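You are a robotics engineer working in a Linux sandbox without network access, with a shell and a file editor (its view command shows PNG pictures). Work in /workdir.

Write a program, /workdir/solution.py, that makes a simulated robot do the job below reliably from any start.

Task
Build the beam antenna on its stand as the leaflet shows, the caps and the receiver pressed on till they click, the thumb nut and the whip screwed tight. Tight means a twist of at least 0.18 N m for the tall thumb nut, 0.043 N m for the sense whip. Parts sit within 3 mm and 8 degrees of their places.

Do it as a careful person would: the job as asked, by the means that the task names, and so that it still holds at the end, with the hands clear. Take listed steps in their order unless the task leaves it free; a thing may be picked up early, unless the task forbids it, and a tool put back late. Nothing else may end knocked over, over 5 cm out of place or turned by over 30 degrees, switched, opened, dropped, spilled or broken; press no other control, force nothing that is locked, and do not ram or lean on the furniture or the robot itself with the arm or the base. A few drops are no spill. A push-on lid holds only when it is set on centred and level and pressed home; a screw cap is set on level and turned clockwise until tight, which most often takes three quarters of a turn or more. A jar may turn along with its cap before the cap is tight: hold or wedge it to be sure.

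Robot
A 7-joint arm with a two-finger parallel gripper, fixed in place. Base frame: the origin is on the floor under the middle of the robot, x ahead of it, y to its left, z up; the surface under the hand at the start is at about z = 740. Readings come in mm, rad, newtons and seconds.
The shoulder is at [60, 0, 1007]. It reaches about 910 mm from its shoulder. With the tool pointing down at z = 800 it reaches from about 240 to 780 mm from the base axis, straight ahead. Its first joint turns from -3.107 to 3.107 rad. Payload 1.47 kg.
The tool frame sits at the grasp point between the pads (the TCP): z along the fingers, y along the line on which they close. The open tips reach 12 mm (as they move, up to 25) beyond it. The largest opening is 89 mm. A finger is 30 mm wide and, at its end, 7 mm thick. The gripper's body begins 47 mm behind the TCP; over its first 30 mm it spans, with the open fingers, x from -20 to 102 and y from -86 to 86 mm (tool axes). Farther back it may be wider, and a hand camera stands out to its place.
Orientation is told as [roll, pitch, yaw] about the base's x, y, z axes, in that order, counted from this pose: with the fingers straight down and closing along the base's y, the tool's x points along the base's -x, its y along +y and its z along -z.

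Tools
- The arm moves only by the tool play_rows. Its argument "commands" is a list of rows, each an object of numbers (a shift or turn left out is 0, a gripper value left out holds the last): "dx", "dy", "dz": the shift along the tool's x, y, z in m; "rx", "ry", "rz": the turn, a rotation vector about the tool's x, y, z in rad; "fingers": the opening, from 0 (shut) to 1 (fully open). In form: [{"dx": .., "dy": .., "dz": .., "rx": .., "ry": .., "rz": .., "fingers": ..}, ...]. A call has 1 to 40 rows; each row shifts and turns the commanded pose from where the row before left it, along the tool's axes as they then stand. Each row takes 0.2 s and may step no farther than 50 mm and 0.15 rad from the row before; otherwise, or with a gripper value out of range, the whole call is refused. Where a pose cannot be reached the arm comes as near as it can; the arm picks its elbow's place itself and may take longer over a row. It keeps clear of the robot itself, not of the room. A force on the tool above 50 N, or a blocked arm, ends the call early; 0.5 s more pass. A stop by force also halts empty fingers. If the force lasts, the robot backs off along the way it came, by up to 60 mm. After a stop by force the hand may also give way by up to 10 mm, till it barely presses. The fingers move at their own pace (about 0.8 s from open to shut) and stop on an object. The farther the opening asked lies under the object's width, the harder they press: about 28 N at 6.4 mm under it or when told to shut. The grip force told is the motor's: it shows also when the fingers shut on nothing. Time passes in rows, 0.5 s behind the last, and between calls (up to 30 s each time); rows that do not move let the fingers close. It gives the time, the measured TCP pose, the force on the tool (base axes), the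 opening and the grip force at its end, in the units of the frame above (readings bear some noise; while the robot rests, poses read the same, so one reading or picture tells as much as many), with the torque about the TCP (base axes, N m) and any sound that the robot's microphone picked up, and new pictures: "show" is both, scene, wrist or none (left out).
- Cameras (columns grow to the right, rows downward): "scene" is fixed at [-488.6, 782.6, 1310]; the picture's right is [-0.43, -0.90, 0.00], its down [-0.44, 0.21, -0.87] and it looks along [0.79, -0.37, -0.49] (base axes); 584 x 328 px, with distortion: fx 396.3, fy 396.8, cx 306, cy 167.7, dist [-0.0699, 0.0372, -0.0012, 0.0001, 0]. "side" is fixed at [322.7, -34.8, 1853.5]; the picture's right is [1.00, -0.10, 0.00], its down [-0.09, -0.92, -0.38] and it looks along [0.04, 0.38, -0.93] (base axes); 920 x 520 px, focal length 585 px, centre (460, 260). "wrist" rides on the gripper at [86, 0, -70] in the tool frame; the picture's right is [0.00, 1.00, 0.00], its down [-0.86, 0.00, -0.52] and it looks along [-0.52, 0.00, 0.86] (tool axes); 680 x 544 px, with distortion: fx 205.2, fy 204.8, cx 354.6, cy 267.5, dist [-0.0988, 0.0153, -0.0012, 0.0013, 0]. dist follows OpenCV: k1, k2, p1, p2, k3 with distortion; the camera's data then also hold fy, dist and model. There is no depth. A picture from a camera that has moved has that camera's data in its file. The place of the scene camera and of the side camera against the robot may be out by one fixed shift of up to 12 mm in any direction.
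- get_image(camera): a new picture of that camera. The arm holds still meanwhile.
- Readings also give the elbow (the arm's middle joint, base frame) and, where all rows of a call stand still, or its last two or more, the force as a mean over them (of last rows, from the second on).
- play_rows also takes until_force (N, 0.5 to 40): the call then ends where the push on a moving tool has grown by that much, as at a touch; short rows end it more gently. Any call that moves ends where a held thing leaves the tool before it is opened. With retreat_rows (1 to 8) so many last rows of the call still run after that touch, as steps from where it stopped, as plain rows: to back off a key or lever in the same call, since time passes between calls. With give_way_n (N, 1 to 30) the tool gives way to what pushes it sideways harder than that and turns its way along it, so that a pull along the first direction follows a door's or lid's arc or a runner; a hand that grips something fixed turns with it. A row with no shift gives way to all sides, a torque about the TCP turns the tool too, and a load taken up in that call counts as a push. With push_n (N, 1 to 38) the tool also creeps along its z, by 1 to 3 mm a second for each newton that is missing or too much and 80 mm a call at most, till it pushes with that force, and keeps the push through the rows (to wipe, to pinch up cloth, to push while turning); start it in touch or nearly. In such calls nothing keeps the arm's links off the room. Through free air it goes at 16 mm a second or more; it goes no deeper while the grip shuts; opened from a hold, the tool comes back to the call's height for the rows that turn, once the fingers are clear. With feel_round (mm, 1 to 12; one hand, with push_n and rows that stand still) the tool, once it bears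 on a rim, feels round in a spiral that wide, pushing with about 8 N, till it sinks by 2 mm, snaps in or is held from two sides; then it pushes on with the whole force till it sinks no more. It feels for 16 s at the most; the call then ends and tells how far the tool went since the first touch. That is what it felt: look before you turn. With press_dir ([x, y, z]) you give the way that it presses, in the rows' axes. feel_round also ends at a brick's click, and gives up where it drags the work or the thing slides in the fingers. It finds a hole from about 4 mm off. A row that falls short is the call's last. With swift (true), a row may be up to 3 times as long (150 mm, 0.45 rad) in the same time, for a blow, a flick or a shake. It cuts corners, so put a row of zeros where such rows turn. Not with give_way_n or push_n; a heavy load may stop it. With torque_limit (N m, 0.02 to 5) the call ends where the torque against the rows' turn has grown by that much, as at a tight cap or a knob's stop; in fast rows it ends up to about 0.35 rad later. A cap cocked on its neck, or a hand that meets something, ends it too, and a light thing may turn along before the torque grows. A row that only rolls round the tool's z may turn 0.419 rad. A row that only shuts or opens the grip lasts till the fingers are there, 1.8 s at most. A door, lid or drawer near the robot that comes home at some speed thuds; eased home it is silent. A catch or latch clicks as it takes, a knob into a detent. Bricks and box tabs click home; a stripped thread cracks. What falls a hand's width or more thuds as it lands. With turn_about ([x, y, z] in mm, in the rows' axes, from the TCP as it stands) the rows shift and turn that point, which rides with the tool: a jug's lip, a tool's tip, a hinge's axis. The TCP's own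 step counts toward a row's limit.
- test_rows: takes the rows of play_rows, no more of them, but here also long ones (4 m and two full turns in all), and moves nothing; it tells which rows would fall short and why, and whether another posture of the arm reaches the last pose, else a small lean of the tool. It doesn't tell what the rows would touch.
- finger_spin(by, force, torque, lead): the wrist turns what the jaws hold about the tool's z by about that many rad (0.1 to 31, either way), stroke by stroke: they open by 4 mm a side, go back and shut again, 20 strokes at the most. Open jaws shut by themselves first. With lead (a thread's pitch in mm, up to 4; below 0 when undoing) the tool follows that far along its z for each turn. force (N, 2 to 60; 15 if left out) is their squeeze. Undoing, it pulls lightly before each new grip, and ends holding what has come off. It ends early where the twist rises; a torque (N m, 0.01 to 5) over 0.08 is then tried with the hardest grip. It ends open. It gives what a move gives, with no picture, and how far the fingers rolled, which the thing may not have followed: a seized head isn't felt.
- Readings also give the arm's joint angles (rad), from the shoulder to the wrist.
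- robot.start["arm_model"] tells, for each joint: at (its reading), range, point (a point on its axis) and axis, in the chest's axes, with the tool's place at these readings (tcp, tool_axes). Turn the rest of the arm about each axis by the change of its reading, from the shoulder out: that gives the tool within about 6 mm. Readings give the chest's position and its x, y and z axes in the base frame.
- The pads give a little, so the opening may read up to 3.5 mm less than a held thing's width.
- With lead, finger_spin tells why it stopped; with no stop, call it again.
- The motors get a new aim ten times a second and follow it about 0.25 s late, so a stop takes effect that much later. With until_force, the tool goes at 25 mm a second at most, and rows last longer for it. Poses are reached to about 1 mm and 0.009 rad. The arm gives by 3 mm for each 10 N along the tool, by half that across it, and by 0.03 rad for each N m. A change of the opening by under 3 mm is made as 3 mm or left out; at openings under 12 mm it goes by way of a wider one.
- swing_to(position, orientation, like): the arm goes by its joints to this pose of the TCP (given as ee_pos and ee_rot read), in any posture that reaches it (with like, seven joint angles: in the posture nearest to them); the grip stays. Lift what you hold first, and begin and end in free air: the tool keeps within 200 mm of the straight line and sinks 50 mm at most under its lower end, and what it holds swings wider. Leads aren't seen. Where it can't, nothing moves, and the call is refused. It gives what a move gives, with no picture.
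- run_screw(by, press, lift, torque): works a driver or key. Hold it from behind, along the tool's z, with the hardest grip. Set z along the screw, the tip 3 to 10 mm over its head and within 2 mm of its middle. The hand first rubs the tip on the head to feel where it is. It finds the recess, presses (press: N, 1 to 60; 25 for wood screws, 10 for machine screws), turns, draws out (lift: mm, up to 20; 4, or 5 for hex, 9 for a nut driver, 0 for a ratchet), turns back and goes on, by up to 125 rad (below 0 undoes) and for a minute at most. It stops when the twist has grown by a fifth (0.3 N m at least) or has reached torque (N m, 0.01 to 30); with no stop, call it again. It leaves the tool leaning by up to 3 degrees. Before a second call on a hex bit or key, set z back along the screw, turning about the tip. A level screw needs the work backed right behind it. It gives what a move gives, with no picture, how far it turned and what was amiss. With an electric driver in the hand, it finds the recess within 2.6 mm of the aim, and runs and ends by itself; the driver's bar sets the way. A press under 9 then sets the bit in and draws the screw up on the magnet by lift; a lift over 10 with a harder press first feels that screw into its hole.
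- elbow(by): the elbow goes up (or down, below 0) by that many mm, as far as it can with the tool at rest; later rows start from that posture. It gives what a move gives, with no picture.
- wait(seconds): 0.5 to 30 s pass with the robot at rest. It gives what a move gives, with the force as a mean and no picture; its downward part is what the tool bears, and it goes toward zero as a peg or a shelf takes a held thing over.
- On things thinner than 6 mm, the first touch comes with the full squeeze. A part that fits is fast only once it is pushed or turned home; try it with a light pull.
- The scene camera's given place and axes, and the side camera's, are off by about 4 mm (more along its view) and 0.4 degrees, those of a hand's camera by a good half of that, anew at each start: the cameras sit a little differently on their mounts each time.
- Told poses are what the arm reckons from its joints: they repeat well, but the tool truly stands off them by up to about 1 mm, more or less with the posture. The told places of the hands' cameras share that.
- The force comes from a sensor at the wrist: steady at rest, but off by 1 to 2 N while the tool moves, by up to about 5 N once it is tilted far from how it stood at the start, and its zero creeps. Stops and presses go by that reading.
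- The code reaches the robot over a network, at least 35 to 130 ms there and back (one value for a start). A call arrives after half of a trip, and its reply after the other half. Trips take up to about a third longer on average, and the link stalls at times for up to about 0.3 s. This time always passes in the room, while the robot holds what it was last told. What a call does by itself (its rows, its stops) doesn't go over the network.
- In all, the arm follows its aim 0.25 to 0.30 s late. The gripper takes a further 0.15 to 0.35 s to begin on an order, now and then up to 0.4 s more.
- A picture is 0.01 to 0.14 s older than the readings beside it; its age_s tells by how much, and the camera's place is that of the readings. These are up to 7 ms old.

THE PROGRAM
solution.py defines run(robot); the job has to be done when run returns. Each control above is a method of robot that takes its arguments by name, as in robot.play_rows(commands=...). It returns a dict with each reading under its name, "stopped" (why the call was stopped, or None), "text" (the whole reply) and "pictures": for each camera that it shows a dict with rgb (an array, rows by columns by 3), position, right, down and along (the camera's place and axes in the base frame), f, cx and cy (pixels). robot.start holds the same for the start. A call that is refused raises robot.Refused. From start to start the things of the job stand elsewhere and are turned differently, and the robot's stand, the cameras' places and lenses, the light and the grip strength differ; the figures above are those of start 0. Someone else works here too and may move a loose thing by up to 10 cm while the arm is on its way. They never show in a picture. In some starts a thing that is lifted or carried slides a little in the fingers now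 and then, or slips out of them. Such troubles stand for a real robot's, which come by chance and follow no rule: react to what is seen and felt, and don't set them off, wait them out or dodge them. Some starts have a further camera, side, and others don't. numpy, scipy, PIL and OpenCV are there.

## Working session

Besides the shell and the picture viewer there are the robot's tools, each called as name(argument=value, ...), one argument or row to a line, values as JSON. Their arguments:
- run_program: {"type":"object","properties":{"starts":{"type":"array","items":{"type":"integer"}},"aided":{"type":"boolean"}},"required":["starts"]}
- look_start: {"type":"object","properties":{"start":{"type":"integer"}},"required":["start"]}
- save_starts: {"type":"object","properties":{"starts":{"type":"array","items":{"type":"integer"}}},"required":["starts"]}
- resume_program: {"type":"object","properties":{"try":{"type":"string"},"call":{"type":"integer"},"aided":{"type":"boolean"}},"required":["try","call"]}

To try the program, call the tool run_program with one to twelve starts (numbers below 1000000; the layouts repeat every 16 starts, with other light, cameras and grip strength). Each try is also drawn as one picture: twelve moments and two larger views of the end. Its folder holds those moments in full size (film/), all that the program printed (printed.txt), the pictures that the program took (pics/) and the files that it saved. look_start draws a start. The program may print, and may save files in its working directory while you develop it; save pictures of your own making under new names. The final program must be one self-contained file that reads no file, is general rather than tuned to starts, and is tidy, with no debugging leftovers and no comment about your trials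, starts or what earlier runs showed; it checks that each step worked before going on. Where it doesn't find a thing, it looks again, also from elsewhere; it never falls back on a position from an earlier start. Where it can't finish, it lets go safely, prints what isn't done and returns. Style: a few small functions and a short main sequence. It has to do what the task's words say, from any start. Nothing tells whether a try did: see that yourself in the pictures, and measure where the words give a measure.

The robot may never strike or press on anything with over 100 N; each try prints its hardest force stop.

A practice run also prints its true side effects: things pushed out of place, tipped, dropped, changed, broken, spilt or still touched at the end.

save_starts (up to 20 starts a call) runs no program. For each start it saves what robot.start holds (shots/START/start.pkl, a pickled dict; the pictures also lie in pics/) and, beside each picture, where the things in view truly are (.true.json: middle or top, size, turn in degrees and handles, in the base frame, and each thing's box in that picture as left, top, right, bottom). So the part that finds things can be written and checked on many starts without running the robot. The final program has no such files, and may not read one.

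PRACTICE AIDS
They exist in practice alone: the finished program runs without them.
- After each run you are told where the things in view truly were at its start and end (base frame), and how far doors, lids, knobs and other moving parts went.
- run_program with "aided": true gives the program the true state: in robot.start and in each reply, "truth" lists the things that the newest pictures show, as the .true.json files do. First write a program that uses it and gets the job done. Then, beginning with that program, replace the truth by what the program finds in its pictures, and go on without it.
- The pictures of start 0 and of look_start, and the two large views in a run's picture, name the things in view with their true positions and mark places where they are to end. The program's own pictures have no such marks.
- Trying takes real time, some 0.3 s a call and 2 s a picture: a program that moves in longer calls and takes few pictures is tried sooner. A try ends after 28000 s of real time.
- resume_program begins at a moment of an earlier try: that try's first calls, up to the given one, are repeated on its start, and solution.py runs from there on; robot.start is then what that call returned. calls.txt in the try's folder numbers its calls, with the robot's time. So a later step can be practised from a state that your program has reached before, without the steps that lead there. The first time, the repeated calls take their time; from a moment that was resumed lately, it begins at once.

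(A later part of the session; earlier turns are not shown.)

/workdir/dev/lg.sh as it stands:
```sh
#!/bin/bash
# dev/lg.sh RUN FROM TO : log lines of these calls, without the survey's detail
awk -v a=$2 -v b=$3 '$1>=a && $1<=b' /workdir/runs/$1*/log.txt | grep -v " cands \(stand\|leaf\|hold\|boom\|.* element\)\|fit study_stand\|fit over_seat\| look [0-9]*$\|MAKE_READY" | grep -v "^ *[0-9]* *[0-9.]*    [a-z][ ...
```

run_program(
  starts=[48,49,50,51,52,53,54,55,56,57,58,59],
)

```text
start 48: the program ran to its end; ended at 1121 s after 545 calls; force stops 0; side effects: none; picture: runs/042_start48/film.png
truly, at the start (base frame, mm): antenna boom middle [298.0, 303.0, 759.0], turned 140.0 degrees; blue antenna element middle [842.0, 338.0, 747.0], turned 47.0 degrees; red antenna element middle [537.0, 80.0, 747.0], turned 77.0 degrees; orange antenna element middle [598.0, 211.0, 747.0], turned 46.0 degrees; yellow antenna element middle [619.0, 133.0, 747.0], turned 45.0 degrees; green antenna element middle [740.0, 178.0, 747.0], turned -106.0 degrees; purple antenna element middle [628.0, 342.0, 747.0], turned -71.0 degrees; tall thumb nut middle [269.0, 614.0, 751.0], turned -128.0 degrees; push cap middle [100.0, 777.0, 747.0], turned 60.0 degrees; push cap middle [101.0, 712.0, 747.0], turned 67.0 degrees; push cap middle [6.0, 534.0, 747.0], turned -44.0 degrees; push cap middle [347.0, 686.0, 747.0], turned 165.0 degrees; push cap middle [186.0, 605.0, 747.0], turned 64.0 degrees; push cap middle [242.0, 499.0, 747.0], turned 162.0 degrees; signal receiver middle [273.0, 432.0, 756.0], turned -162.0 degrees; sense whip middle [332.0, 611.0, 747.0], turned -154.0 degrees
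truly, at the end (base frame, mm): antenna boom middle [436.0, 445.0, 809.0], turned -45.0 degrees; blue antenna element middle [341.0, 541.0, 813.0], turned 135.0 degrees; red antenna element middle [379.0, 503.0, 813.0], turned 135.0 degrees; orange antenna element middle [416.0, 466.0, 813.0], turned 135.0 degrees; yellow antenna element middle [478.0, 403.0, 813.0], turned 135.0 degrees; green antenna element middle [525.0, 357.0, 813.0], turned -45.0 degrees; purple antenna element middle [572.0, 309.0, 813.0], turned -45.0 degrees; tall thumb nut middle [447.0, 434.0, 823.0], turned 45.0 degrees; push cap middle [571.0, 310.0, 828.0], turned 56.0 degrees; push cap middle [416.0, 465.0, 828.0], turned 74.0 degrees; push cap middle [478.0, 403.0, 828.0], turned -51.0 degrees; push cap middle [525.0, 356.0, 828.0], turned 171.0 degrees; push cap middle [379.0, 503.0, 828.0], turned 32.0 degrees; push cap middle [341.0, 540.0, 828.0], turned 107.0 degrees; signal receiver middle [303.0, 579.0, 831.0], turned -45.0 degrees; sense whip middle [297.0, 585.0, 875.0], turned -41.0 degrees
The antenna is built.
calls 545 looks 74 sim 1121s real 1687s cpu 138s

start 49: the program ran to its end; ended at 1046 s after 492 calls; force stops 0; side effects: none; picture: runs/042_start49/film.png
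truly, at the start (base frame, mm): antenna boom middle [343.0, 107.0, 759.0], turned -91.0 degrees; blue antenna element middle [508.0, -281.0, 747.0], turned -180.0 degrees; red antenna element middle [277.0, -250.0, 747.0], turned 170.0 degrees; orange antenna element middle [388.0, -24.0, 747.0], turned -1.0 degrees; yellow antenna element middle [593.0, -312.0, 747.0], turned -140.0 degrees; green antenna element middle [549.0, -103.0, 747.0], turned -63.0 degrees; purple antenna element middle [390.0, -250.0, 747.0], turned -18.0 degrees; tall thumb nut middle [423.0, 131.0, 751.0], turned -83.0 degrees; push cap middle [516.0, 228.0, 747.0], turned 87.0 degrees; push cap middle [285.0, 91.0, 747.0], turned -78.0 degrees; push cap middle [390.0, 280.0, 747.0], turned -149.0 degrees; push cap middle [525.0, 296.0, 747.0], turned 83.0 degrees; push cap middle [448.0, 282.0, 747.0], turned -142.0 degrees; push cap middle [726.0, 323.0, 747.0], turned -9.0 degrees; signal receiver middle [483.0, 519.0, 756.0], turned 52.0 degrees; sense whip middle [303.0, 363.0, 747.0], turned 159.0 degrees
truly, at the end (base frame, mm): antenna boom middle [523.0, 57.0, 809.0], turned -90.0 degrees; blue antenna element middle [524.0, 191.0, 813.0], turned -90.0 degrees; red antenna element middle [524.0, 138.0, 813.0], turned -90.0 degrees; orange antenna element middle [523.0, 85.0, 813.0], turned 90.0 degrees; yellow antenna element middle [523.0, -4.0, 813.0], turned -90.0 degrees; green antenna element middle [522.0, -69.0, 813.0], turned -91.0 degrees; purple antenna element middle [522.0, -135.0, 813.0], turned 90.0 degrees; tall thumb nut middle [523.0, 40.0, 823.0], turned -115.0 degrees; push cap middle [523.0, -3.0, 828.0], turned 162.0 degrees; push cap middle [522.0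, -135.0, 828.0], turned -79.0 degrees; push cap middle [523.0, 85.0, 828.0], turned -174.0 degrees; push cap middle [524.0, 191.0, 828.0], turned 19.0 degrees; push cap middle [524.0, 138.0, 828.0], turned -148.0 degrees; push cap middle [522.0, -69.0, 828.0], turned -121.0 degrees; signal receiver middle [525.0, 245.0, 831.0], turned -90.0 degrees; sense whip middle [525.0, 254.0, 875.0], turned -88.0 degrees
The antenna is built.
calls 492 looks 68 sim 1046s real 1562s cpu 119s

start 50: the program ran to its end; ended at 1157 s after 559 calls; force stops 0; side effects: none; picture: runs/042_start50/film.png
truly, at the start (base frame, mm): antenna boom middle [308.0, -55.0, 759.0], turned -93.0 degrees; blue antenna element middle [469.0, -472.0, 747.0], turned -9.0 degrees; red antenna element middle [389.0, -517.0, 747.0], turned -13.0 degrees; orange antenna element middle [569.0, -202.0, 747.0], turned -109.0 degrees; yellow antenna element middle [417.0, -163.0, 747.0], turned -6.0 degrees; green antenna element middle [629.0, -373.0, 747.0], turned 5.0 degrees; purple antenna element middle [371.0, -335.0, 747.0], turned 93.0 degrees; tall thumb nut middle [632.0, 80.0, 751.0], turned 82.0 degrees; push cap middle [477.0, 313.0, 747.0], turned 34.0 degrees; push cap middle [472.0, 155.0, 747.0], turned -61.0 degrees; push cap middle [372.0, 218.0, 747.0], turned -128.0 degrees; push cap middle [676.0, 153.0, 747.0], turned -52.0 degrees; push cap middle [507.0, 41.0, 747.0], turned 180.0 degrees; push cap middle [360.0, 62.0, 747.0], turned -151.0 degrees; signal receiver middle [396.0, 336.0, 756.0], turned -98.0 degrees; sense whip middle [711.0, 229.0, 747.0], turned -31.0 degrees
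truly, at the end (base frame, mm): antenna boom middle [523.0, -44.0, 809.0], turned -90.0 degrees; blue antenna element middle [523.0, 90.0, 813.0], turned -90.0 degrees; red antenna element middle [523.0, 37.0, 813.0], turned 90.0 degrees; orange antenna element middle [523.0, -16.0, 813.0], turned -90.0 degrees; yellow antenna element middle [524.0, -104.0, 813.0], turned 90.0 degrees; green antenna element middle [523.0, -170.0, 813.0], turned 90.0 degrees; purple antenna element middle [524.0, -236.0, 813.0], turned 90.0 degrees; tall thumb nut middle [523.0, -60.0, 823.0], turned 172.0 degrees; push cap middle [524.0, -236.0, 828.0], turned 23.0 degrees; push cap middle [523.0, 90.0, 828.0], turned -101.0 degrees; push cap middle [524.0, -170.0, 828.0], turned -169.0 degrees; push cap middle [523.0, -16.0, 828.0], turned -78.0 degrees; push cap middle [523.0, -104.0, 828.0], turned -171.0 degrees; push cap middle [523.0, 37.0, 828.0], turned 140.0 degrees; signal receiver middle [523.0, 144.0, 831.0], turned -90.0 degrees; sense whip middle [523.0, 153.0, 875.0], turned 135.0 degrees
Starting the step anew: [call 169 carry step 2] stopped in row 5: the held thing left the tool; the commanded pose is now the measured one
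The antenna is built.
calls 559 looks 82 sim 1157s real 1712s cpu 152s

start 51: the program ran to its end; ended at 1121 s after 525 calls; force stops 0; side effects: none; picture: runs/042_start51/film.png
truly, at the start (base frame, mm): antenna boom middle [316.0, 240.0, 759.0], turned -44.0 degrees; blue antenna element middle [691.0, 176.0, 747.0], turned -14.0 degrees; red antenna element middle [524.0, -32.0, 747.0], turned -134.0 degrees; orange antenna element middle [526.0, 222.0, 747.0], turned 3.0 degrees; yellow antenna element middle [383.0, 87.0, 747.0], turned 66.0 degrees; green antenna element middle [465.0, 157.0, 747.0], turned 39.0 degrees; purple antenna element middle [672.0, -18.0, 747.0], turned 82.0 degrees; tall thumb nut middle [139.0, 344.0, 751.0], turned -167.0 degrees; push cap middle [356.0, 557.0, 747.0], turned 32.0 degrees; push cap middle [148.0, 736.0, 747.0], turned -10.0 degrees; push cap middle [-3.0, 465.0, 747.0], turned 73.0 degrees; push cap middle [307.0, 595.0, 747.0], turned 117.0 degrees; push cap middle [296.0, 537.0, 747.0], turned -129.0 degrees; push cap middle [380.0, 463.0, 747.0], turned -96.0 degrees; signal receiver middle [91.0, 601.0, 756.0], turned 94.0 degrees; sense whip middle [148.0, 526.0, 747.0], turned 25.0 degrees
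truly, at the end (base frame, mm): antenna boom middle [436.0, 375.0, 809.0], turned -45.0 degrees; blue antenna element middle [341.0, 469.0, 813.0], turned 135.0 degrees; red antenna element middle [379.0, 432.0, 813.0], turned -45.0 degrees; orange antenna element middle [417.0, 394.0, 813.0], turned -45.0 degrees; yellow antenna element middle [479.0, 332.0, 813.0], turned 135.0 degrees; green antenna element middle [525.0, 286.0, 813.0], turned 135.0 degrees; purple antenna element middle [572.0, 239.0, 813.0], turned 135.0 degrees; tall thumb nut middle [447.0, 363.0, 823.0], turned -4.0 degrees; push cap middle [341.0, 469.0, 828.0], turned -18.0 degrees; push cap middle [572.0, 239.0, 828.0], turned -35.0 degrees; push cap middle [479.0, 332.0, 828.0], turned 62.0 degrees; push cap middle [379.0, 432.0, 828.0], turned 40.0 degrees; push cap middle [525.0, 286.0, 828.0], turned -135.0 degrees; push cap middle [416.0, 394.0, 828.0], turned 8.0 degrees; signal receiver middle [303.0, 507.0, 831.0], turned -45.0 degrees; sense whip middle [297.0, 514.0, 875.0], turned 151.0 degrees
The antenna is built.
calls 525 looks 76 sim 1121s real 1712s cpu 153s

start 52: the program ran to its end; ended at 1053 s after 507 calls; force stops 0; side effects: none; picture: runs/042_start52/film.png
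truly, at the start (base frame, mm): antenna boom middle [393.0, 53.0, 759.0], turned 95.0 degrees; blue antenna element middle [533.0, -124.0, 747.0], turned 142.0 degrees; red antenna element middle [301.0, -432.0, 747.0], turned 26.0 degrees; orange antenna element middle [699.0, -268.0, 747.0], turned -80.0 degrees; yellow antenna element middle [435.0, -320.0, 747.0], turned -15.0 degrees; green antenna element middle [526.0, -340.0, 747.0], turned 16.0 degrees; purple antenna element middle [321.0, -121.0, 747.0], turned -7.0 degrees; tall thumb nut middle [325.0, 157.0, 751.0], turned -63.0 degrees; push cap middle [294.0, 495.0, 747.0], turned -42.0 degrees; push cap middle [317.0, -8.0, 747.0], turned -73.0 degrees; push cap middle [522.0, 184.0, 747.0], turned -22.0 degrees; push cap middle [441.0, 311.0, 747.0], turned -2.0 degrees; push cap middle [569.0, 188.0, 747.0], turned 37.0 degrees; push cap middle [294.0, 315.0, 747.0], turned 172.0 degrees; signal receiver middle [510.0, 275.0, 756.0], turned -123.0 degrees; sense whip middle [508.0, 529.0, 747.0], turned 40.0 degrees
truly, at the end (base frame, mm): antenna boom middle [523.0, 56.0, 809.0], turned -90.0 degrees; blue antenna element middle [524.0, 190.0, 813.0], turned 90.0 degrees; red antenna element middle [524.0, 137.0, 813.0], turned 90.0 degrees; orange antenna element middle [523.0, 84.0, 813.0], turned -90.0 degrees; yellow antenna element middle [523.0, -4.0, 813.0], turned 90.0 degrees; green antenna element middle [522.0, -70.0, 813.0], turned 90.0 degrees; purple antenna element middle [521.0, -135.0, 813.0], turned 90.0 degrees; tall thumb nut middle [523.0, 40.0, 823.0], turned 15.0 degrees; push cap middle [522.0, -136.0, 828.0], turned -94.0 degrees; push cap middle [524.0, 137.0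, 828.0], turned -66.0 degrees; push cap middle [523.0, -4.0, 828.0], turned -11.0 degrees; push cap middle [524.0, 190.0, 828.0], turned 12.0 degrees; push cap middle [522.0, -70.0, 828.0], turned 47.0 degrees; push cap middle [523.0, 84.0, 828.0], turned 144.0 degrees; signal receiver middle [524.0, 244.0, 831.0], turned -90.0 degrees; sense whip middle [524.0, 253.0, 875.0], turned -107.0 degrees
The antenna is built.
calls 507 looks 70 sim 1053s real 1611s cpu 119s

start 53: the program ran to its end; ended at 1247 s after 617 calls; force stops 0; side effects: none; picture: runs/042_start53/film.png
truly, at the start (base frame, mm): antenna boom middle [347.0, -30.0, 759.0], turned 80.0 degrees; blue antenna element middle [544.0, -191.0, 747.0], turned -92.0 degrees; red antenna element middle [309.0, -390.0, 747.0], turned 24.0 degrees; orange antenna element middle [804.0, -196.0, 747.0], turned 132.0 degrees; yellow antenna element middle [417.0, -391.0, 747.0], turned 167.0 degrees; green antenna element middle [627.0, -350.0, 747.0], turned -176.0 degrees; purple antenna element middle [521.0, -106.0, 747.0], turned 53.0 degrees; tall thumb nut middle [368.0, 472.0, 751.0], turned -85.0 degrees; push cap middle [345.0, 553.0, 747.0], turned -114.0 degrees; push cap middle [402.0, 356.0, 747.0], turned 130.0 degrees; push cap middle [557.0, 209.0, 747.0], turned 24.0 degrees; push cap middle [556.0, 287.0, 747.0], turned 101.0 degrees; push cap middle [620.0, 374.0, 747.0], turned -169.0 degrees; push cap middle [643.0, 466.0, 747.0], turned 177.0 degrees; signal receiver middle [428.0, 297.0, 758.0], turned -39.0 degrees; sense whip middle [550.0, 479.0, 747.0], turned -167.0 degrees
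truly, at the end (base frame, mm): antenna boom middle [523.0, 56.0, 809.0], turned -91.0 degrees; blue antenna element middle [525.0, 190.0, 813.0], turned -90.0 degrees; red antenna element middle [524.0, 137.0, 813.0], turned 89.0 degrees; orange antenna element middle [523.0, 84.0, 813.0], turned 89.0 degrees; yellow antenna element middle [522.0, -4.0, 813.0], turned -91.0 degrees; green antenna element middle [521.0, -70.0, 813.0], turned -91.0 degrees; purple antenna element middle [520.0, -136.0, 813.0], turned 90.0 degrees; tall thumb nut middle [522.0, 40.0, 823.0], turned 39.0 degrees; push cap middle [520.0, -136.0, 828.0], turned -164.0 degrees; push cap middle [524.0, 137.0, 828.0], turned 130.0 degrees; push cap middle [523.0, 84.0, 828.0], turned 136.0 degrees; push cap middle [524.0, 190.0, 828.0], turned 115.0 degrees; push cap middle [522.0, -4.0, 828.0], turned 169.0 degrees; push cap middle [521.0, -70.0, 828.0], turned -122.0 degrees; signal receiver middle [525.0, 244.0, 831.0], turned -91.0 degrees; sense whip middle [525.0, 253.0, 875.0], turned -59.0 degrees
Starting the step anew: [call 92 carry step 0] stopped in row 5: the held thing left the tool; the commanded pose is now the measured one
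The antenna is built.
calls 617 looks 94 sim 1246s real 1836s cpu 151s

start 54: the program ran to its end; ended at 1119 s after 523 calls; force stops 0; side effects: none; picture: runs/042_start54/film.png
truly, at the start (base frame, mm): antenna boom middle [306.0, 233.0, 759.0], turned 130.0 degrees; blue antenna element middle [808.0, 297.0, 747.0], turned 52.0 degrees; red antenna element middle [611.0, 156.0, 747.0], turned -139.0 degrees; orange antenna element middle [406.0, 250.0, 747.0], turned 40.0 degrees; yellow antenna element middle [569.0, 107.0, 747.0], turned 43.0 degrees; green antenna element middle [533.0, 353.0, 747.0], turned -175.0 degrees; purple antenna element middle [676.0, 244.0, 747.0], turned -159.0 degrees; tall thumb nut middle [269.0, 703.0, 751.0], turned 65.0 degrees; push cap middle [3.0, 619.0, 747.0], turned -158.0 degrees; push cap middle [175.0, 775.0, 747.0], turned 70.0 degrees; push cap middle [476.0, 500.0, 747.0], turned -65.0 degrees; push cap middle [258.0, 390.0, 747.0], turned -150.0 degrees; push cap middle [95.0, 393.0, 747.0], turned -10.0 degrees; push cap middle [265.0, 509.0, 747.0], turned 51.0 degrees; signal receiver middle [162.0, 646.0, 760.0], turned -44.0 degrees; sense whip middle [66.0, 666.0, 747.0], turned -64.0 degrees
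truly, at the end (base frame, mm): antenna boom middle [365.0, 445.0, 809.0], turned -45.0 degrees; blue antenna element middle [269.0, 539.0, 813.0], turned 135.0 degrees; red antenna element middle [307.0, 502.0, 813.0], turned -45.0 degrees; orange antenna element middle [345.0, 465.0, 813.0], turned -44.0 degrees; yellow antenna element middle [408.0, 403.0, 813.0], turned 135.0 degrees; green antenna element middle [455.0, 357.0, 813.0], turned -45.0 degrees; purple antenna element middle [502.0, 311.0, 813.0], turned 136.0 degrees; tall thumb nut middle [377.0, 433.0, 823.0], turned 27.0 degrees; push cap middle [455.0, 357.0, 828.0], turned -169.0 degrees; push cap middle [408.0, 403.0, 828.0], turned 79.0 degrees; push cap middle [307.0, 502.0, 828.0], turned -111.0 degrees; push cap middle [269.0, 539.0, 828.0], turned 55.0 degrees; push cap middle [345.0, 465.0, 828.0], turned -27.0 degrees; push cap middle [502.0, 311.0, 828.0], turned 53.0 degrees; signal receiver middle [231.0, 577.0, 831.0], turned -45.0 degrees; sense whip middle [224.0, 583.0, 875.0], turned -174.0 degrees
The antenna is built.
calls 523 looks 75 sim 1119s real 1686s cpu 145s

start 55: the program ran to its end; ended at 1127 s after 543 calls; force stops 0; side effects: none; picture: runs/042_start55/film.png
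truly, at the start (base frame, mm): antenna boom middle [338.0, 228.0, 759.0], turned -47.0 degrees; blue antenna element middle [535.0, 270.0, 747.0], turned -24.0 degrees; red antenna element middle [496.0, 132.0, 747.0], turned 42.0 degrees; orange antenna element middle [726.0, 195.0, 747.0], turned 45.0 degrees; yellow antenna element middle [798.0, 286.0, 747.0], turned 70.0 degrees; green antenna element middle [698.0, 68.0, 747.0], turned -170.0 degrees; purple antenna element middle [561.0, -24.0, 747.0], turned 91.0 degrees; tall thumb nut middle [255.0, 243.0, 751.0], turned 33.0 degrees; push cap middle [89.0, 423.0, 747.0], turned 45.0 degrees; push cap middle [260.0, 403.0, 747.0], turned -123.0 degrees; push cap middle [259.0, 482.0, 747.0], turned -132.0 degrees; push cap middle [-94.0, 607.0, 747.0], turned -43.0 degrees; push cap middle [44.0, 519.0, 747.0], turned -144.0 degrees; push cap middle [361.0, 539.0, 747.0], turned -61.0 degrees; signal receiver middle [66.0, 666.0, 760.0], turned 1.0 degrees; sense whip middle [-1.0, 591.0, 747.0], turned -176.0 degrees
truly, at the end (base frame, mm): antenna boom middle [401.0, 409.0, 809.0], turned -45.0 degrees; blue antenna element middle [305.0, 504.0, 813.0], turned -45.0 degrees; red antenna element middle [343.0, 466.0, 813.0], turned 135.0 degrees; orange antenna element middle [381.0, 429.0, 813.0], turned 135.0 degrees; yellow antenna element middle [443.0, 367.0, 813.0], turned 135.0 degrees; green antenna element middle [490.0, 321.0, 813.0], turned 135.0 degrees; purple antenna element middle [537.0, 275.0, 813.0], turned 135.0 degrees; tall thumb nut middle [412.0, 398.0, 823.0], turned 64.0 degrees; push cap middle [443.0, 367.0, 828.0], turned 33.0 degrees; push cap middle [305.0, 503.0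, 828.0], turned 82.0 degrees; push cap middle [381.0, 429.0, 828.0], turned -102.0 degrees; push cap middle [537.0, 274.0, 828.0], turned -80.0 degrees; push cap middle [490.0, 321.0, 828.0], turned -151.0 degrees; push cap middle [343.0, 466.0, 828.0], turned 160.0 degrees; signal receiver middle [267.0, 541.0, 831.0], turned -45.0 degrees; sense whip middle [260.0, 548.0, 875.0], turned 175.0 degrees
Starting the step anew: [call 288 grasp step 8] there is no way to take the cap
The antenna is built.
calls 543 looks 82 sim 1126s real 1686s cpu 138s

start 56: the program ran to its end; ended at 1355 s after 641 calls; force stops 0; side effects: none; picture: runs/042_start56/film.png
truly, at the start (base frame, mm): antenna boom middle [417.0, 116.0, 759.0], turned -92.0 degrees; blue antenna element middle [638.0, -279.0, 747.0], turned -87.0 degrees; red antenna element middle [535.0, -29.0, 747.0], turned -88.0 degrees; orange antenna element middle [816.0, -124.0, 747.0], turned 98.0 degrees; yellow antenna element middle [378.0, -223.0, 747.0], turned -16.0 degrees; green antenna element middle [535.0, -140.0, 747.0], turned 164.0 degrees; purple antenna element middle [323.0, 38.0, 747.0], turned -38.0 degrees; tall thumb nut middle [574.0, 346.0, 751.0], turned -82.0 degrees; push cap middle [536.0, 619.0, 747.0], turned 146.0 degrees; push cap middle [388.0, 590.0, 747.0], turned -175.0 degrees; push cap middle [488.0, 357.0, 747.0], turned -75.0 degrees; push cap middle [454.0, 573.0, 747.0], turned 167.0 degrees; push cap middle [434.0, 407.0, 747.0], turned -147.0 degrees; push cap middle [731.0, 552.0, 747.0], turned -115.0 degrees; signal receiver middle [551.0, 269.0, 756.0], turned -105.0 degrees; sense whip middle [370.0, 534.0, 747.0], turned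 -4.0 degrees
truly, at the end (base frame, mm): antenna boom middle [523.0, 156.0, 809.0], turned -89.0 degrees; blue antenna element middle [522.0, 290.0, 813.0], turned -89.0 degrees; red antenna element middle [522.0, 237.0, 813.0], turned -89.0 degrees; orange antenna element middle [523.0, 184.0, 813.0], turned 91.0 degrees; yellow antenna element middle [524.0, 96.0, 813.0], turned 90.0 degrees; green antenna element middle [524.0, 30.0, 813.0], turned -89.0 degrees; purple antenna element middle [525.0, -36.0, 813.0], turned -89.0 degrees; tall thumb nut middle [523.0, 140.0, 823.0], turned 76.0 degrees; push cap middle [523.0, 184.0, 828.0], turned 141.0 degrees; push cap middle [525.0, -36.0, 828.0], turned -177.0 degrees; push cap middle [523.0, 96.0, 828.0], turned -29.0 degrees; push cap middle [524.0, 30.0, 828.0], turned 162.0 degrees; push cap middle [522.0, 290.0, 828.0], turned -134.0 degrees; push cap middle [522.0, 237.0, 828.0], turned -178.0 degrees; signal receiver middle [521.0, 344.0, 831.0], turned -90.0 degrees; sense whip middle [521.0, 353.0, 875.0], turned -60.0 degrees
Starting the step anew: [call 60 grasp step 0] the fingers missed the orange element
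Starting the step anew: [call 168 carry step 0] the held thing left the tool; the commanded pose is now the measured one
The antenna is built.
calls 641 looks 104 sim 1355s real 2036s cpu 225s

start 57: the program ran to its end; ended at 1107 s after 507 calls; force stops 0; side effects: none; picture: runs/042_start57/film.png
truly, at the start (base frame, mm): antenna boom middle [303.0, 205.0, 759.0], turned 145.0 degrees; blue antenna element middle [716.0, 45.0, 747.0], turned 53.0 degrees; red antenna element middle [549.0, -65.0, 747.0], turned 45.0 degrees; orange antenna element middle [831.0, 171.0, 747.0], turned -174.0 degrees; yellow antenna element middle [683.0, 3.0, 747.0], turned 47.0 degrees; green antenna element middle [649.0, 253.0, 747.0], turned -10.0 degrees; purple antenna element middle [626.0, -56.0, 747.0], turned 45.0 degrees; tall thumb nut middle [143.0, 487.0, 751.0], turned 163.0 degrees; push cap middle [60.0, 542.0, 747.0], turned 130.0 degrees; push cap middle [114.0, 415.0, 747.0], turned 114.0 degrees; push cap middle [45.0, 621.0, 747.0], turned 29.0 degrees; push cap middle [398.0, 410.0, 747.0], turned 31.0 degrees; push cap middle [326.0, 353.0, 747.0], turned 153.0 degrees; push cap middle [357.0, 594.0, 747.0], turned 37.0 degrees; signal receiver middle [45.0, 476.0, 756.0], turned 173.0 degrees; sense whip middle [213.0, 420.0, 747.0], turned 89.0 degrees
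truly, at the end (base frame, mm): antenna boom middle [471.0, 339.0, 809.0], turned -45.0 degrees; blue antenna element middle [376.0, 434.0, 813.0], turned 135.0 degrees; red antenna element middle [414.0, 396.0, 813.0], turned 135.0 degrees; orange antenna element middle [452.0, 359.0, 813.0], turned -45.0 degrees; yellow antenna element middle [514.0, 297.0, 813.0], turned 135.0 degrees; green antenna element middle [561.0, 251.0, 813.0], turned -45.0 degrees; purple antenna element middle [608.0, 204.0, 813.0], turned 135.0 degrees; tall thumb nut middle [483.0, 328.0, 823.0], turned -115.0 degrees; push cap middle [514.0, 297.0, 828.0], turned 112.0 degrees; push cap middle [451.0, 359.0, 828.0], turned 118.0 degrees; push cap middle [561.0, 250.0, 828.0], turned -13.0 degrees; push cap middle [607.0, 204.0, 828.0], turned 84.0 degrees; push cap middle [376.0, 434.0, 828.0], turned -94.0 degrees; push cap middle [414.0, 396.0, 828.0], turned 37.0 degrees; signal receiver middle [338.0, 472.0, 831.0], turned -45.0 degrees; sense whip middle [331.0, 478.0, 875.0], turned -93.0 degrees
The antenna is built.
calls 507 looks 70 sim 1107s real 1613s cpu 116s

start 58: the program ran to its end; ended at 1198 s after 558 calls; force stops 0; side effects: none; picture: runs/042_start58/film.png
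truly, at the start (base frame, mm): antenna boom middle [361.0, 195.0, 759.0], turned 100.0 degrees; blue antenna element middle [582.0, 18.0, 747.0], turned 76.0 degrees; red antenna element middle [464.0, 110.0, 747.0], turned 179.0 degrees; orange antenna element middle [761.0, -121.0, 747.0], turned 51.0 degrees; yellow antenna element middle [505.0, -185.0, 747.0], turned 15.0 degrees; green antenna element middle [610.0, -106.0, 747.0], turned 4.0 degrees; purple antenna element middle [419.0, -134.0, 747.0], turned 9.0 degrees; tall thumb nut middle [487.0, 606.0, 751.0], turned -99.0 degrees; push cap middle [598.0, 367.0, 747.0], turned 91.0 degrees; push cap middle [348.0, 633.0, 747.0], turned -57.0 degrees; push cap middle [361.0, 545.0, 747.0], turned 27.0 degrees; push cap middle [465.0, 294.0, 747.0], turned -17.0 degrees; push cap middle [583.0, 448.0, 747.0], turned 89.0 degrees; push cap middle [698.0, 361.0, 747.0], turned 131.0 degrees; signal receiver middle [647.0, 396.0, 756.0], turned 91.0 degrees; sense whip middle [566.0, 308.0, 747.0], turned -76.0 degrees
truly, at the end (base frame, mm): antenna boom middle [573.0, 206.0, 809.0], turned -89.0 degrees; blue antenna element middle [571.0, 341.0, 813.0], turned 91.0 degrees; red antenna element middle [572.0, 287.0, 813.0], turned 91.0 degrees; orange antenna element middle [573.0, 235.0, 813.0], turned 91.0 degrees; yellow antenna element middle [573.0, 146.0, 813.0], turned 91.0 degrees; green antenna element middle [575.0, 80.0, 813.0], turned 91.0 degrees; purple antenna element middle [575.0, 15.0, 813.0], turned 91.0 degrees; tall thumb nut middle [573.0, 190.0, 823.0], turned -36.0 degrees; push cap middle [573.0, 146.0, 828.0], turned 165.0 degrees; push cap middle [575.0, 15.0, 828.0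], turned -60.0 degrees; push cap middle [574.0, 80.0, 828.0], turned -18.0 degrees; push cap middle [572.0, 287.0, 828.0], turned -169.0 degrees; push cap middle [571.0, 340.0, 828.0], turned 41.0 degrees; push cap middle [572.0, 234.0, 828.0], turned 153.0 degrees; signal receiver middle [570.0, 394.0, 831.0], turned -89.0 degrees; sense whip middle [570.0, 403.0, 875.0], turned -92.0 degrees
The antenna is built.
calls 558 looks 76 sim 1198s real 1735s cpu 158s

start 59: the program ran to its end; ended at 1752 s after 812 calls; force stops 0; side effects: ya whip on the floor; picture: runs/042_start59/film.png
truly, at the start (base frame, mm): antenna boom middle [371.0, 16.0, 759.0], turned -87.0 degrees; blue antenna element middle [547.0, -297.0, 747.0], turned 30.0 degrees; red antenna element middle [303.0, -263.0, 747.0], turned -7.0 degrees; orange antenna element middle [664.0, -346.0, 747.0], turned -11.0 degrees; yellow antenna element middle [436.0, -344.0, 747.0], turned -14.0 degrees; green antenna element middle [473.0, -122.0, 747.0], turned 136.0 degrees; purple antenna element middle [367.0, -298.0, 747.0], turned 0.0 degrees; tall thumb nut middle [296.0, 349.0, 751.0], turned 179.0 degrees; push cap middle [311.0, 175.0, 747.0], turned 41.0 degrees; push cap middle [452.0, 263.0, 747.0], turned 116.0 degrees; push cap middle [529.0, 164.0, 747.0], turned -71.0 degrees; push cap middle [500.0, 567.0, 747.0], turned 20.0 degrees; push cap middle [373.0, 398.0, 747.0], turned -95.0 degrees; push cap middle [423.0, 155.0, 747.0], turned 75.0 degrees; signal receiver middle [639.0, 280.0, 756.0], turned -62.0 degrees; sense whip middle [435.0, 322.0, 747.0], turned 41.0 degrees
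truly, at the end (base frame, mm): antenna boom middle [523.0, 56.0, 809.0], turned -90.0 degrees; blue antenna element middle [523.0, 190.0, 813.0], turned 90.0 degrees; red antenna element middle [522.0, 137.0, 813.0], turned 90.0 degrees; orange antenna element middle [523.0, 84.0, 813.0], turned 90.0 degrees; yellow antenna element middle [522.0, -4.0, 813.0], turned 90.0 degrees; green antenna element middle [523.0, -70.0, 813.0], turned 90.0 degrees; purple antenna element middle [523.0, -136.0, 813.0], turned 90.0 degrees; tall thumb nut middle [523.0, 40.0, 823.0], turned 162.0 degrees; push cap middle [523.0, 137.0, 828.0], turned 41.0 degrees; push cap middle [523.0, 190.0, 828.0], turned 20.0 degrees; push cap middle [523.0, 84.0, 828.0], turned -15.0 degrees; push cap middle [522.0, -70.0, 828.0], turned 52.0 degrees; push cap middle [522.0, -4.0, 828.0], turned -89.0 degrees; push cap middle [522.0, -136.0, 828.0], turned 36.0 degrees; signal receiver middle [523.0, 244.0, 831.0], turned -90.0 degrees; sense whip middle [212.0, 620.0, 7.0], turned -104.0 degrees
Starting the step anew: [call 124 carry step 0] the held thing left the tool; the commanded pose is now the measured one
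Starting the step anew: [call 444 carry step 12] the cap does not sit right in the fingers
Starting the step anew: [call 572 mount_next step 15] there is no way to take the whip
Starting the step anew: [call 599 mount_next step 15] the whip is not to be seen
Starting the step anew: [call 624 mount_next step 15] the whip is not to be seen
Starting the step anew: [call 648 mount_next step 15] the whip is not to be seen
Starting the step anew: [call 686 locate step 15] the whip is not where it was
Starting the step anew: [call 712 mount_next step 15] the whip is not to be seen
Starting the step anew: [call 737 mount_next step 15] there is no way to take the whip
Starting the step anew: [call 762 mount_next step 15] the whip is not to be seen
Starting the step anew: [call 787 mount_next step 15] the whip is not to be seen
Starting the step anew: [call 811 mount_next step 15] there is no way to take the whip
Not mounted: whip
calls 812 looks 199 sim 1752s real 2538s cpu 461s
```

```bash
cd /workdir; python3 dev/summ.py 042 | cut -c1-250; dev/lg.sh 042_start59 108 165 200 | grep -v "fit refit\|fit propped" | cut -c1-190 | head -70
```

```text
042_start48 restaged 9 snapN 9,8,9,9,9,9 ['snap55.6'] tq 4 retries {'orange@240': 3, 'green@278': 2, 'purple@296': 2, 'cap@314': 2} carr:0.13(cap@94) inseA:0.43(stand@505) inspA:0.57(stand@206) insp:0.31(cap@493)
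042_start49 restaged 6 snapN 9,6,10,11,9,10 ['snap55.6'] tq 4 retries {'blue@158': 4, 'red@179': 2, 'orange@199': 3, 'yellow@220': 2, 'green@238': 2, 'purple@256': 2} carr:0.23(cap@78) inseA:0.50(stand@479) inspA:0.56(stand@158) insp:0.30(cap@437)
042_start50 restaged 7 snapN 8,8,9,9,8,9 ['thud@169', 'refused@513', 'snap56.0'] tq 4 retries {'yellow@266': 2, 'green@284': 9, 'purple@318': 2} carr:0.26(receiver@209) inseA:0.47(stand@484) inspA:0.43(stand@523) insp:0.24(cap@502)
042_start51 restaged 8 snapN 8,10,10,8,9,8 ['snap55.6'] tq 4 retries {'green@251': 2} carr:0.08(cap@92) inseA:0.50(stand@157) inspA:0.52(stand@145) insp:0.35(cap@454)
042_start52 restaged 7 snapN 8,9,9,9,10,10 ['snap55.5'] tq 4 retries {'purple@265': 3} carr:0.19(cap@61) inseA:0.47(stand@158) inspA:0.50(stand@174) insp:0.38(cap@394)
042_start53 restaged 10 snapN 9,9,10,9,9,10 ['refused@208', 'snap55.5'] tq 4 retries {'green@330': 4, 'purple@352': 2} carr:0.26(cap@516) inseA:0.49(stand@604) inspA:0.50(stand@562) insp:0.36(cap@562)
042_start54 restaged 7 snapN 8,9,8,9,10,10 ['snap55.6'] tq 4 retries {'red@209': 2} carr:-0.02(cap@107) inseA:0.47(stand@482) inspA:0.53(stand@192) insp:0.29(cap@468)
042_start55 restaged 7 snapN 8,7,9,9,8,10 ['refused@127', 'snap55.5'] tq 4 retries {'yellow@229': 2, 'green@247': 2} carr:0.23(cap@96) inseA:0.48(stand@162) inspA:0.50(stand@178) insp:0.38(cap@431)
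042_start56 restaged 11 snapN 8,8,8,8,10,10 ['thud@168', 'snap55.8'] tq 4 retries {'blue@295': 2, 'red@313': 6, 'orange@340': 2, 'green@375': 3} carr:-0.03(cap@138) inseA:0.49(stand@279) inspA:0.46(stand@295) insp:0.36(cap@470)
042_start57 restaged 7 snapN 10,11,11,11,9,10 ['snap55.7'] tq 4 retries {'blue@176': 2, 'red@193': 2} carr:0.24(receiver@109) inseA:0.48(stand@240) inspA:0.51(stand@450) insp:0.26(cap@450)
042_start58 restaged 10 snapN 9,9,9,7,8,9 ['snap55.6'] tq 4 retries {'boom@180': 2, 'red@245': 2} carr:0.24(cap@374) inseA:0.35(stand@517) inspA:0.49(stand@522) insp:0.45(cap@360)
042_start59 restaged 8 snapN 9,7,9,8,9,8 ['thud@124', 'thud@125', 'refused@155', 'refused@158', 'refused@161', 'snap55.2'] tq 2 retries {'green@279': 2} carr:0.00(cap@444) inseA:0.49(stand@274) inspA:0.53(stand@208) insp:0.36(cap@431)
108 . play_ n5 [433.6 424.5 783.5] y60.1 t7.5 F [ 0.1 -0.2 -0.7] o 44.0 23.3
109 . play_ n1 look [433.8 424.4 783.5] y60.1 t7.5 F [ 0.  -0.3 -0.8] o 44.0 23.5
109 fit carry receiver 0.30 [441.5 438.0 768.4] y-29.9 t89.9 moved [-0.2  -0.1  -0.32] turned 0.2 
110 . play_ n8 F3 [434.3 424.6 770.8] y60.1 t7.5 F [ 0.4 -0.2 -0.1] o 44.0 23.7 stopped in row 8: the force on the tool changed by as much as was aske
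110 RELEASE
111 . play_ n1 o58 [434.2 424.6 770.7] y60.1 t7.5 F [ 0.  -0.2 -0.3] o 58.0 0.0
112 . play_ n2 [434.2 424.3 815.1] y60.1 t7.5 F [ 0.3 -0.3 -0.4] o 58.0 0.0
112 RESTAGE whip[412.3 303.4 748.1] y130.8 t93.1
112 GRASP whip[412.3 303.4 748.1] y130.8 t93.1
113 . play_ n3 [434.1 424.7 897.7] y60.1 t7.5 F [-0.2 -0.2 -0.3] o 58.0 0.1
114 . play_ n1 o24 [434.2 424.7 897.8] y60.1 t7.6 F [-0.1 -0.1 -0.3] o 24.0 0.2
115 . play_ n1 [434.5 424.6 901.3] y60.1 t7.5 F [ 0.  -0.1 -0.3] o 24.0 0.1
116 . swing [445.3 331.2 904.7] y40.7 t30.0 F [-0.4 -0.6 -0.2] o 24.0 0.0 [ 0.7   0.65  0.01  1.3  -0.    1.72  0.  ]
117 . play_ n3 [444.8 331.6 816.0] y40.7 t30.3 F [ 0.  -0.3 -0.1] o 24.0 0.0
117 LOCATE whip[412.3 303.4 748.1] y130.8 t93.1
118 . play_ n1 look [444.8 331.4 816.2] y40.7 t30.2 F [-0.3 -0.3 -0.2] o 24.0 0.1
118 search whip 0.67 [411.4 302.1 748.1] y131.4 t93.1 moved [-0.85 -1.24  0.05]
119 . play_ n1 [443.6 331.0 815.9] y41.3 t30.2 F [ 0.1 -0.4 -0.3] o 24.0 0.0
120 . play_ n9 F4 [444.0 330.9 771.0] y41.2 t30.2 F [-0.2 -0.4 -0.3] o 24.0 0.0
121 . play_ n1 o0 [443.9 330.9 771.1] y41.2 t30.2 F [ 0.  -0.5 -0.2] o 10.4 23.8
121 plan width 10.3 grip [0.0 25.3 42.1] y-90.0 t63.1 target [302.0 546.0 740.0] y90.0 t0.0
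121 CARRY
122 . play_ n5 [443.4 330.5 907.8] y41.2 t30.0 F [-0.2 -0.3 -0.3] o 10.4 23.7
123 . swing [406.6 402.9 895.8] y17.5 t42.3 F [-0.2 -0.5 -0.3] o 10.4 24.1 [ 1.13  0.56 -0.01  1.57 -0.61  1.48  1.11]
124 . swing [279.0 544.2 918.2] y0.2 t62.1 F [-0.2 -0.5 -0.3] o 0.0 19.3 [ 1.51  0.47  0.02  1.82 -1.21  1.24  2.22] heard: thud stopped: the held thing left the tool; the commanded pose is 
124 SETBACK the held thing left the tool; the commanded pose is now the measured one
124 LET_GO
124 RELEASE
125 . play_ n1 o18 [279.5 544.2 918.3] y0.2 t62.1 F [-0.1 -0.3 -0.2] o 18.0 0.1 heard: thud, thud
126 . play_ n2 [279.3 543.9 963.2] y0.2 t62.0 F [ 0.  -0.4 -0.4] o 18.0 0.0
126 SURVEY
126 LOOK_ROUND
127 . play_ n1 o89 [279.3 544.0 963.1] y0.2 t62.1 F [ 0.  -0.3 -0.3] o 88.8 0.1
128 . swing [516.6 249.4 965.0] y-7.8 t41.1 F [ 0.  -0.4 -0.3] o 88.8 0.0 [ 0.79  0.17 -0.01  1.96 -0.79  1.17  1.43]
129 . swing [524.9 -63.1 981.1] y-27.3 t19.9 F [ 0.3 -0.4 -0.2] o 88.8 0.0 [ 0.04 -0.06 -0.02  2.11 -0.39  1.07  0.71]
130 . swing [381.8 -299.7 1014.9] y-42.9 t12.1 F [ 0.1 -0.2 -0.3] o 88.8 0.2 [-0.75 -0.28 -0.    2.26  0.    0.96 -0.  ]
131 . play_ n1 look [381.9 -299.7 1015.0] y-42.9 t12.1 F [ 0.2 -0.2 -0.4] o 88.8 0.1
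132 . swing [496.5 -59.8 1015.0] y-7.7 t12.1 F [-0.3 -0.4 -0.5] o 88.8 0.0 [-0.14 -0.28  0.    2.25 -0.    0.96  0.  ]
133 . play_ n1 look [496.7 -60.2 1015.0] y-7.9 t11.9 F [ 0.  -0.3 -0.4] o 88.8 0.1
134 . swing [452.3 199.1 1014.8] y26.8 t11.8 F [ 0.1 -0.3 -0.4] o 88.8 0.1 [ 0.46 -0.28  0.01  2.25  0.    0.96  0.  ]
135 . play_ n1 look [452.0 200.3 1015.0] y26.8 t11.8 F [-0.1 -0.3 -0.3] o 88.8 0.1
136 . swing [265.8 388.5 1014.7] y61.8 t12.1 F [ 0.  -0.2 -0.2] o 88.8 0.1 [ 1.1  -0.28 -0.02  2.26 -0.01  0.96  0.01]
137 . play_ n1 look [267.0 388.3 1014.6] y61.8 t12.1 F [ 0.  -0.4 -0.3] o 88.8 0.0
138 . swing [8.3 436.8 1015.2] y96.8 t12.2 F [ 0.2 -0.3 -0.3] o 88.8 0.0 [ 1.63 -0.29  0.05  2.26  0.02  0.96 -0.02]
139 . play_ n1 look [6.5 437.3 1015.2] y96.9 t12.2 F [ 0.2 -0.3 -0.3] o 88.8 0.2
139 LOOK_CLOSELY
140 . swing [341.2 347.0 953.5] y90.8 t6.3 F [ 0.  -0.3 -0.3] o 88.8 0.0 [ 0.85 -0.14  0.04  2.26  0.01  0.91 -0.7 ]
141 . swing [501.8 38.0 889.5] y84.2 t0.4 F [ 0.2 -0.4 -0.5] o 88.8 0.0 [ 0.44  0.02 -0.36  2.26  0.01  0.87 -1.4 ]
142 . play_ n1 look [502.7 38.4 889.2] y84.3 t0.1 F [ 0.1 -0.5 -0.5] o 88.8 0.0
143 . swing [502.8 38.4 889.6] y4.2 t0.1 F [ 0.1 -0.5 -0.4] o 88.8 0.1 [ 0.43  0.02 -0.34  2.26  0.01  0.87  0.  ]
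144 . play_ n1 look [502.7 38.7 889.6] y4.3 t0.1 F [ 0.1 -0.6 -0.3] o 88.8 0.1
145 . swing [502.7 38.7 889.7] y-75.7 t0.2 F [ 0.  -0.2 -0.3] o 88.8 0.1 [ 0.42  0.01 -0.33  2.26  0.01  0.86  1.4 ]
146 . play_ n1 look [502.8 38.6 889.7] y-75.6 t0.2 F [ 0.1 -0.2 -0.4] o 88.8 0.1
146 REVIEW
146 cands whip 0.33:[164.0 -183.4 748.5] y56.3 t93.0 0.32:[244.2 -168.8 748.5] y2.6 t93.0 0.08:[272.3 -578.3 748.5] y-22.5 t93.0
146 STUDY_STAND
146 LOOK_CLOSELY
147 . swing [503.1 37.6 889.9] y4.3 t0.2 F [-0.2 -0.4 -0.3] o 88.8 0.2 [ 0.38  0.02 -0.3   2.26  0.01  0.87  0.  ]
148 . swing [502.7 38.6 889.9] y84.4 t0.1 F [ 0.  -0.4 -0.6] o 88.8 0.0 [ 0.35  0.02 -0.26  2.26  0.01  0.87 -1.39]
149 . play_ n1 look [502.7 38.5 889.9] y84.3 t0.1 F [ 0.1 -0.3 -0.7] o 88.8 0.0
150 . swing [502.8 38.5 889.9] y4.4 t0.2 F [ 0.  -0.6 -0.4] o 88.8 0.0 [ 0.34  0.02 -0.26  2.26  0.01  0.87  0.  ]
151 . play_ n1 look [502.8 38.5 889.9] y4.5 t0.2 F [-0.1 -0.5 -0.5] o 88.8 0.0
152 . swing [502.8 38.2 890.0] y-75.6 t0.3 F [-0.1 -0.3 -0.3] o 88.8 0.0 [ 0.34  0.01 -0.25  2.26  0.01  0.86  1.4 ]
153 . play_ n1 look [502.9 38.2 890.0] y-75.6 t0.3 F [-0.2 -0.4 -0.5] o 88.8 0.0
153 STUDY whip[165.2 -184.4 748.5] y56.4 t93.0
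153 LOOK_CLOSELY
154 . swing [354.1 -138.3 917.6] y-20.5 t3.3 F [-0.1 -0.4 -0.6] o 88.8 0.1 [-0.33 -0.44 -0.14  2.61  0.    0.97 -0.1 ]
155 . swing [354.1 -138.3 917.6] y-20.5 t3.3 F [-0.1 -0.4 -0.6] o 88.8 0.1 [-0.33 -0.44 -0.14  2.61  0.    0.97 -0.1 ] REFUSED
156 . play_ n40 [175.5 -185.7 889.9] y33.5 t0.3 F [ 0.3 -0.4 -0.7] o 88.8 0.0
157 . play_ n1 look [175.7 -185.8 889.9] y33.5 t0.3 F [-0.1 -0.4 -0.6] o 88.8 0.1
```

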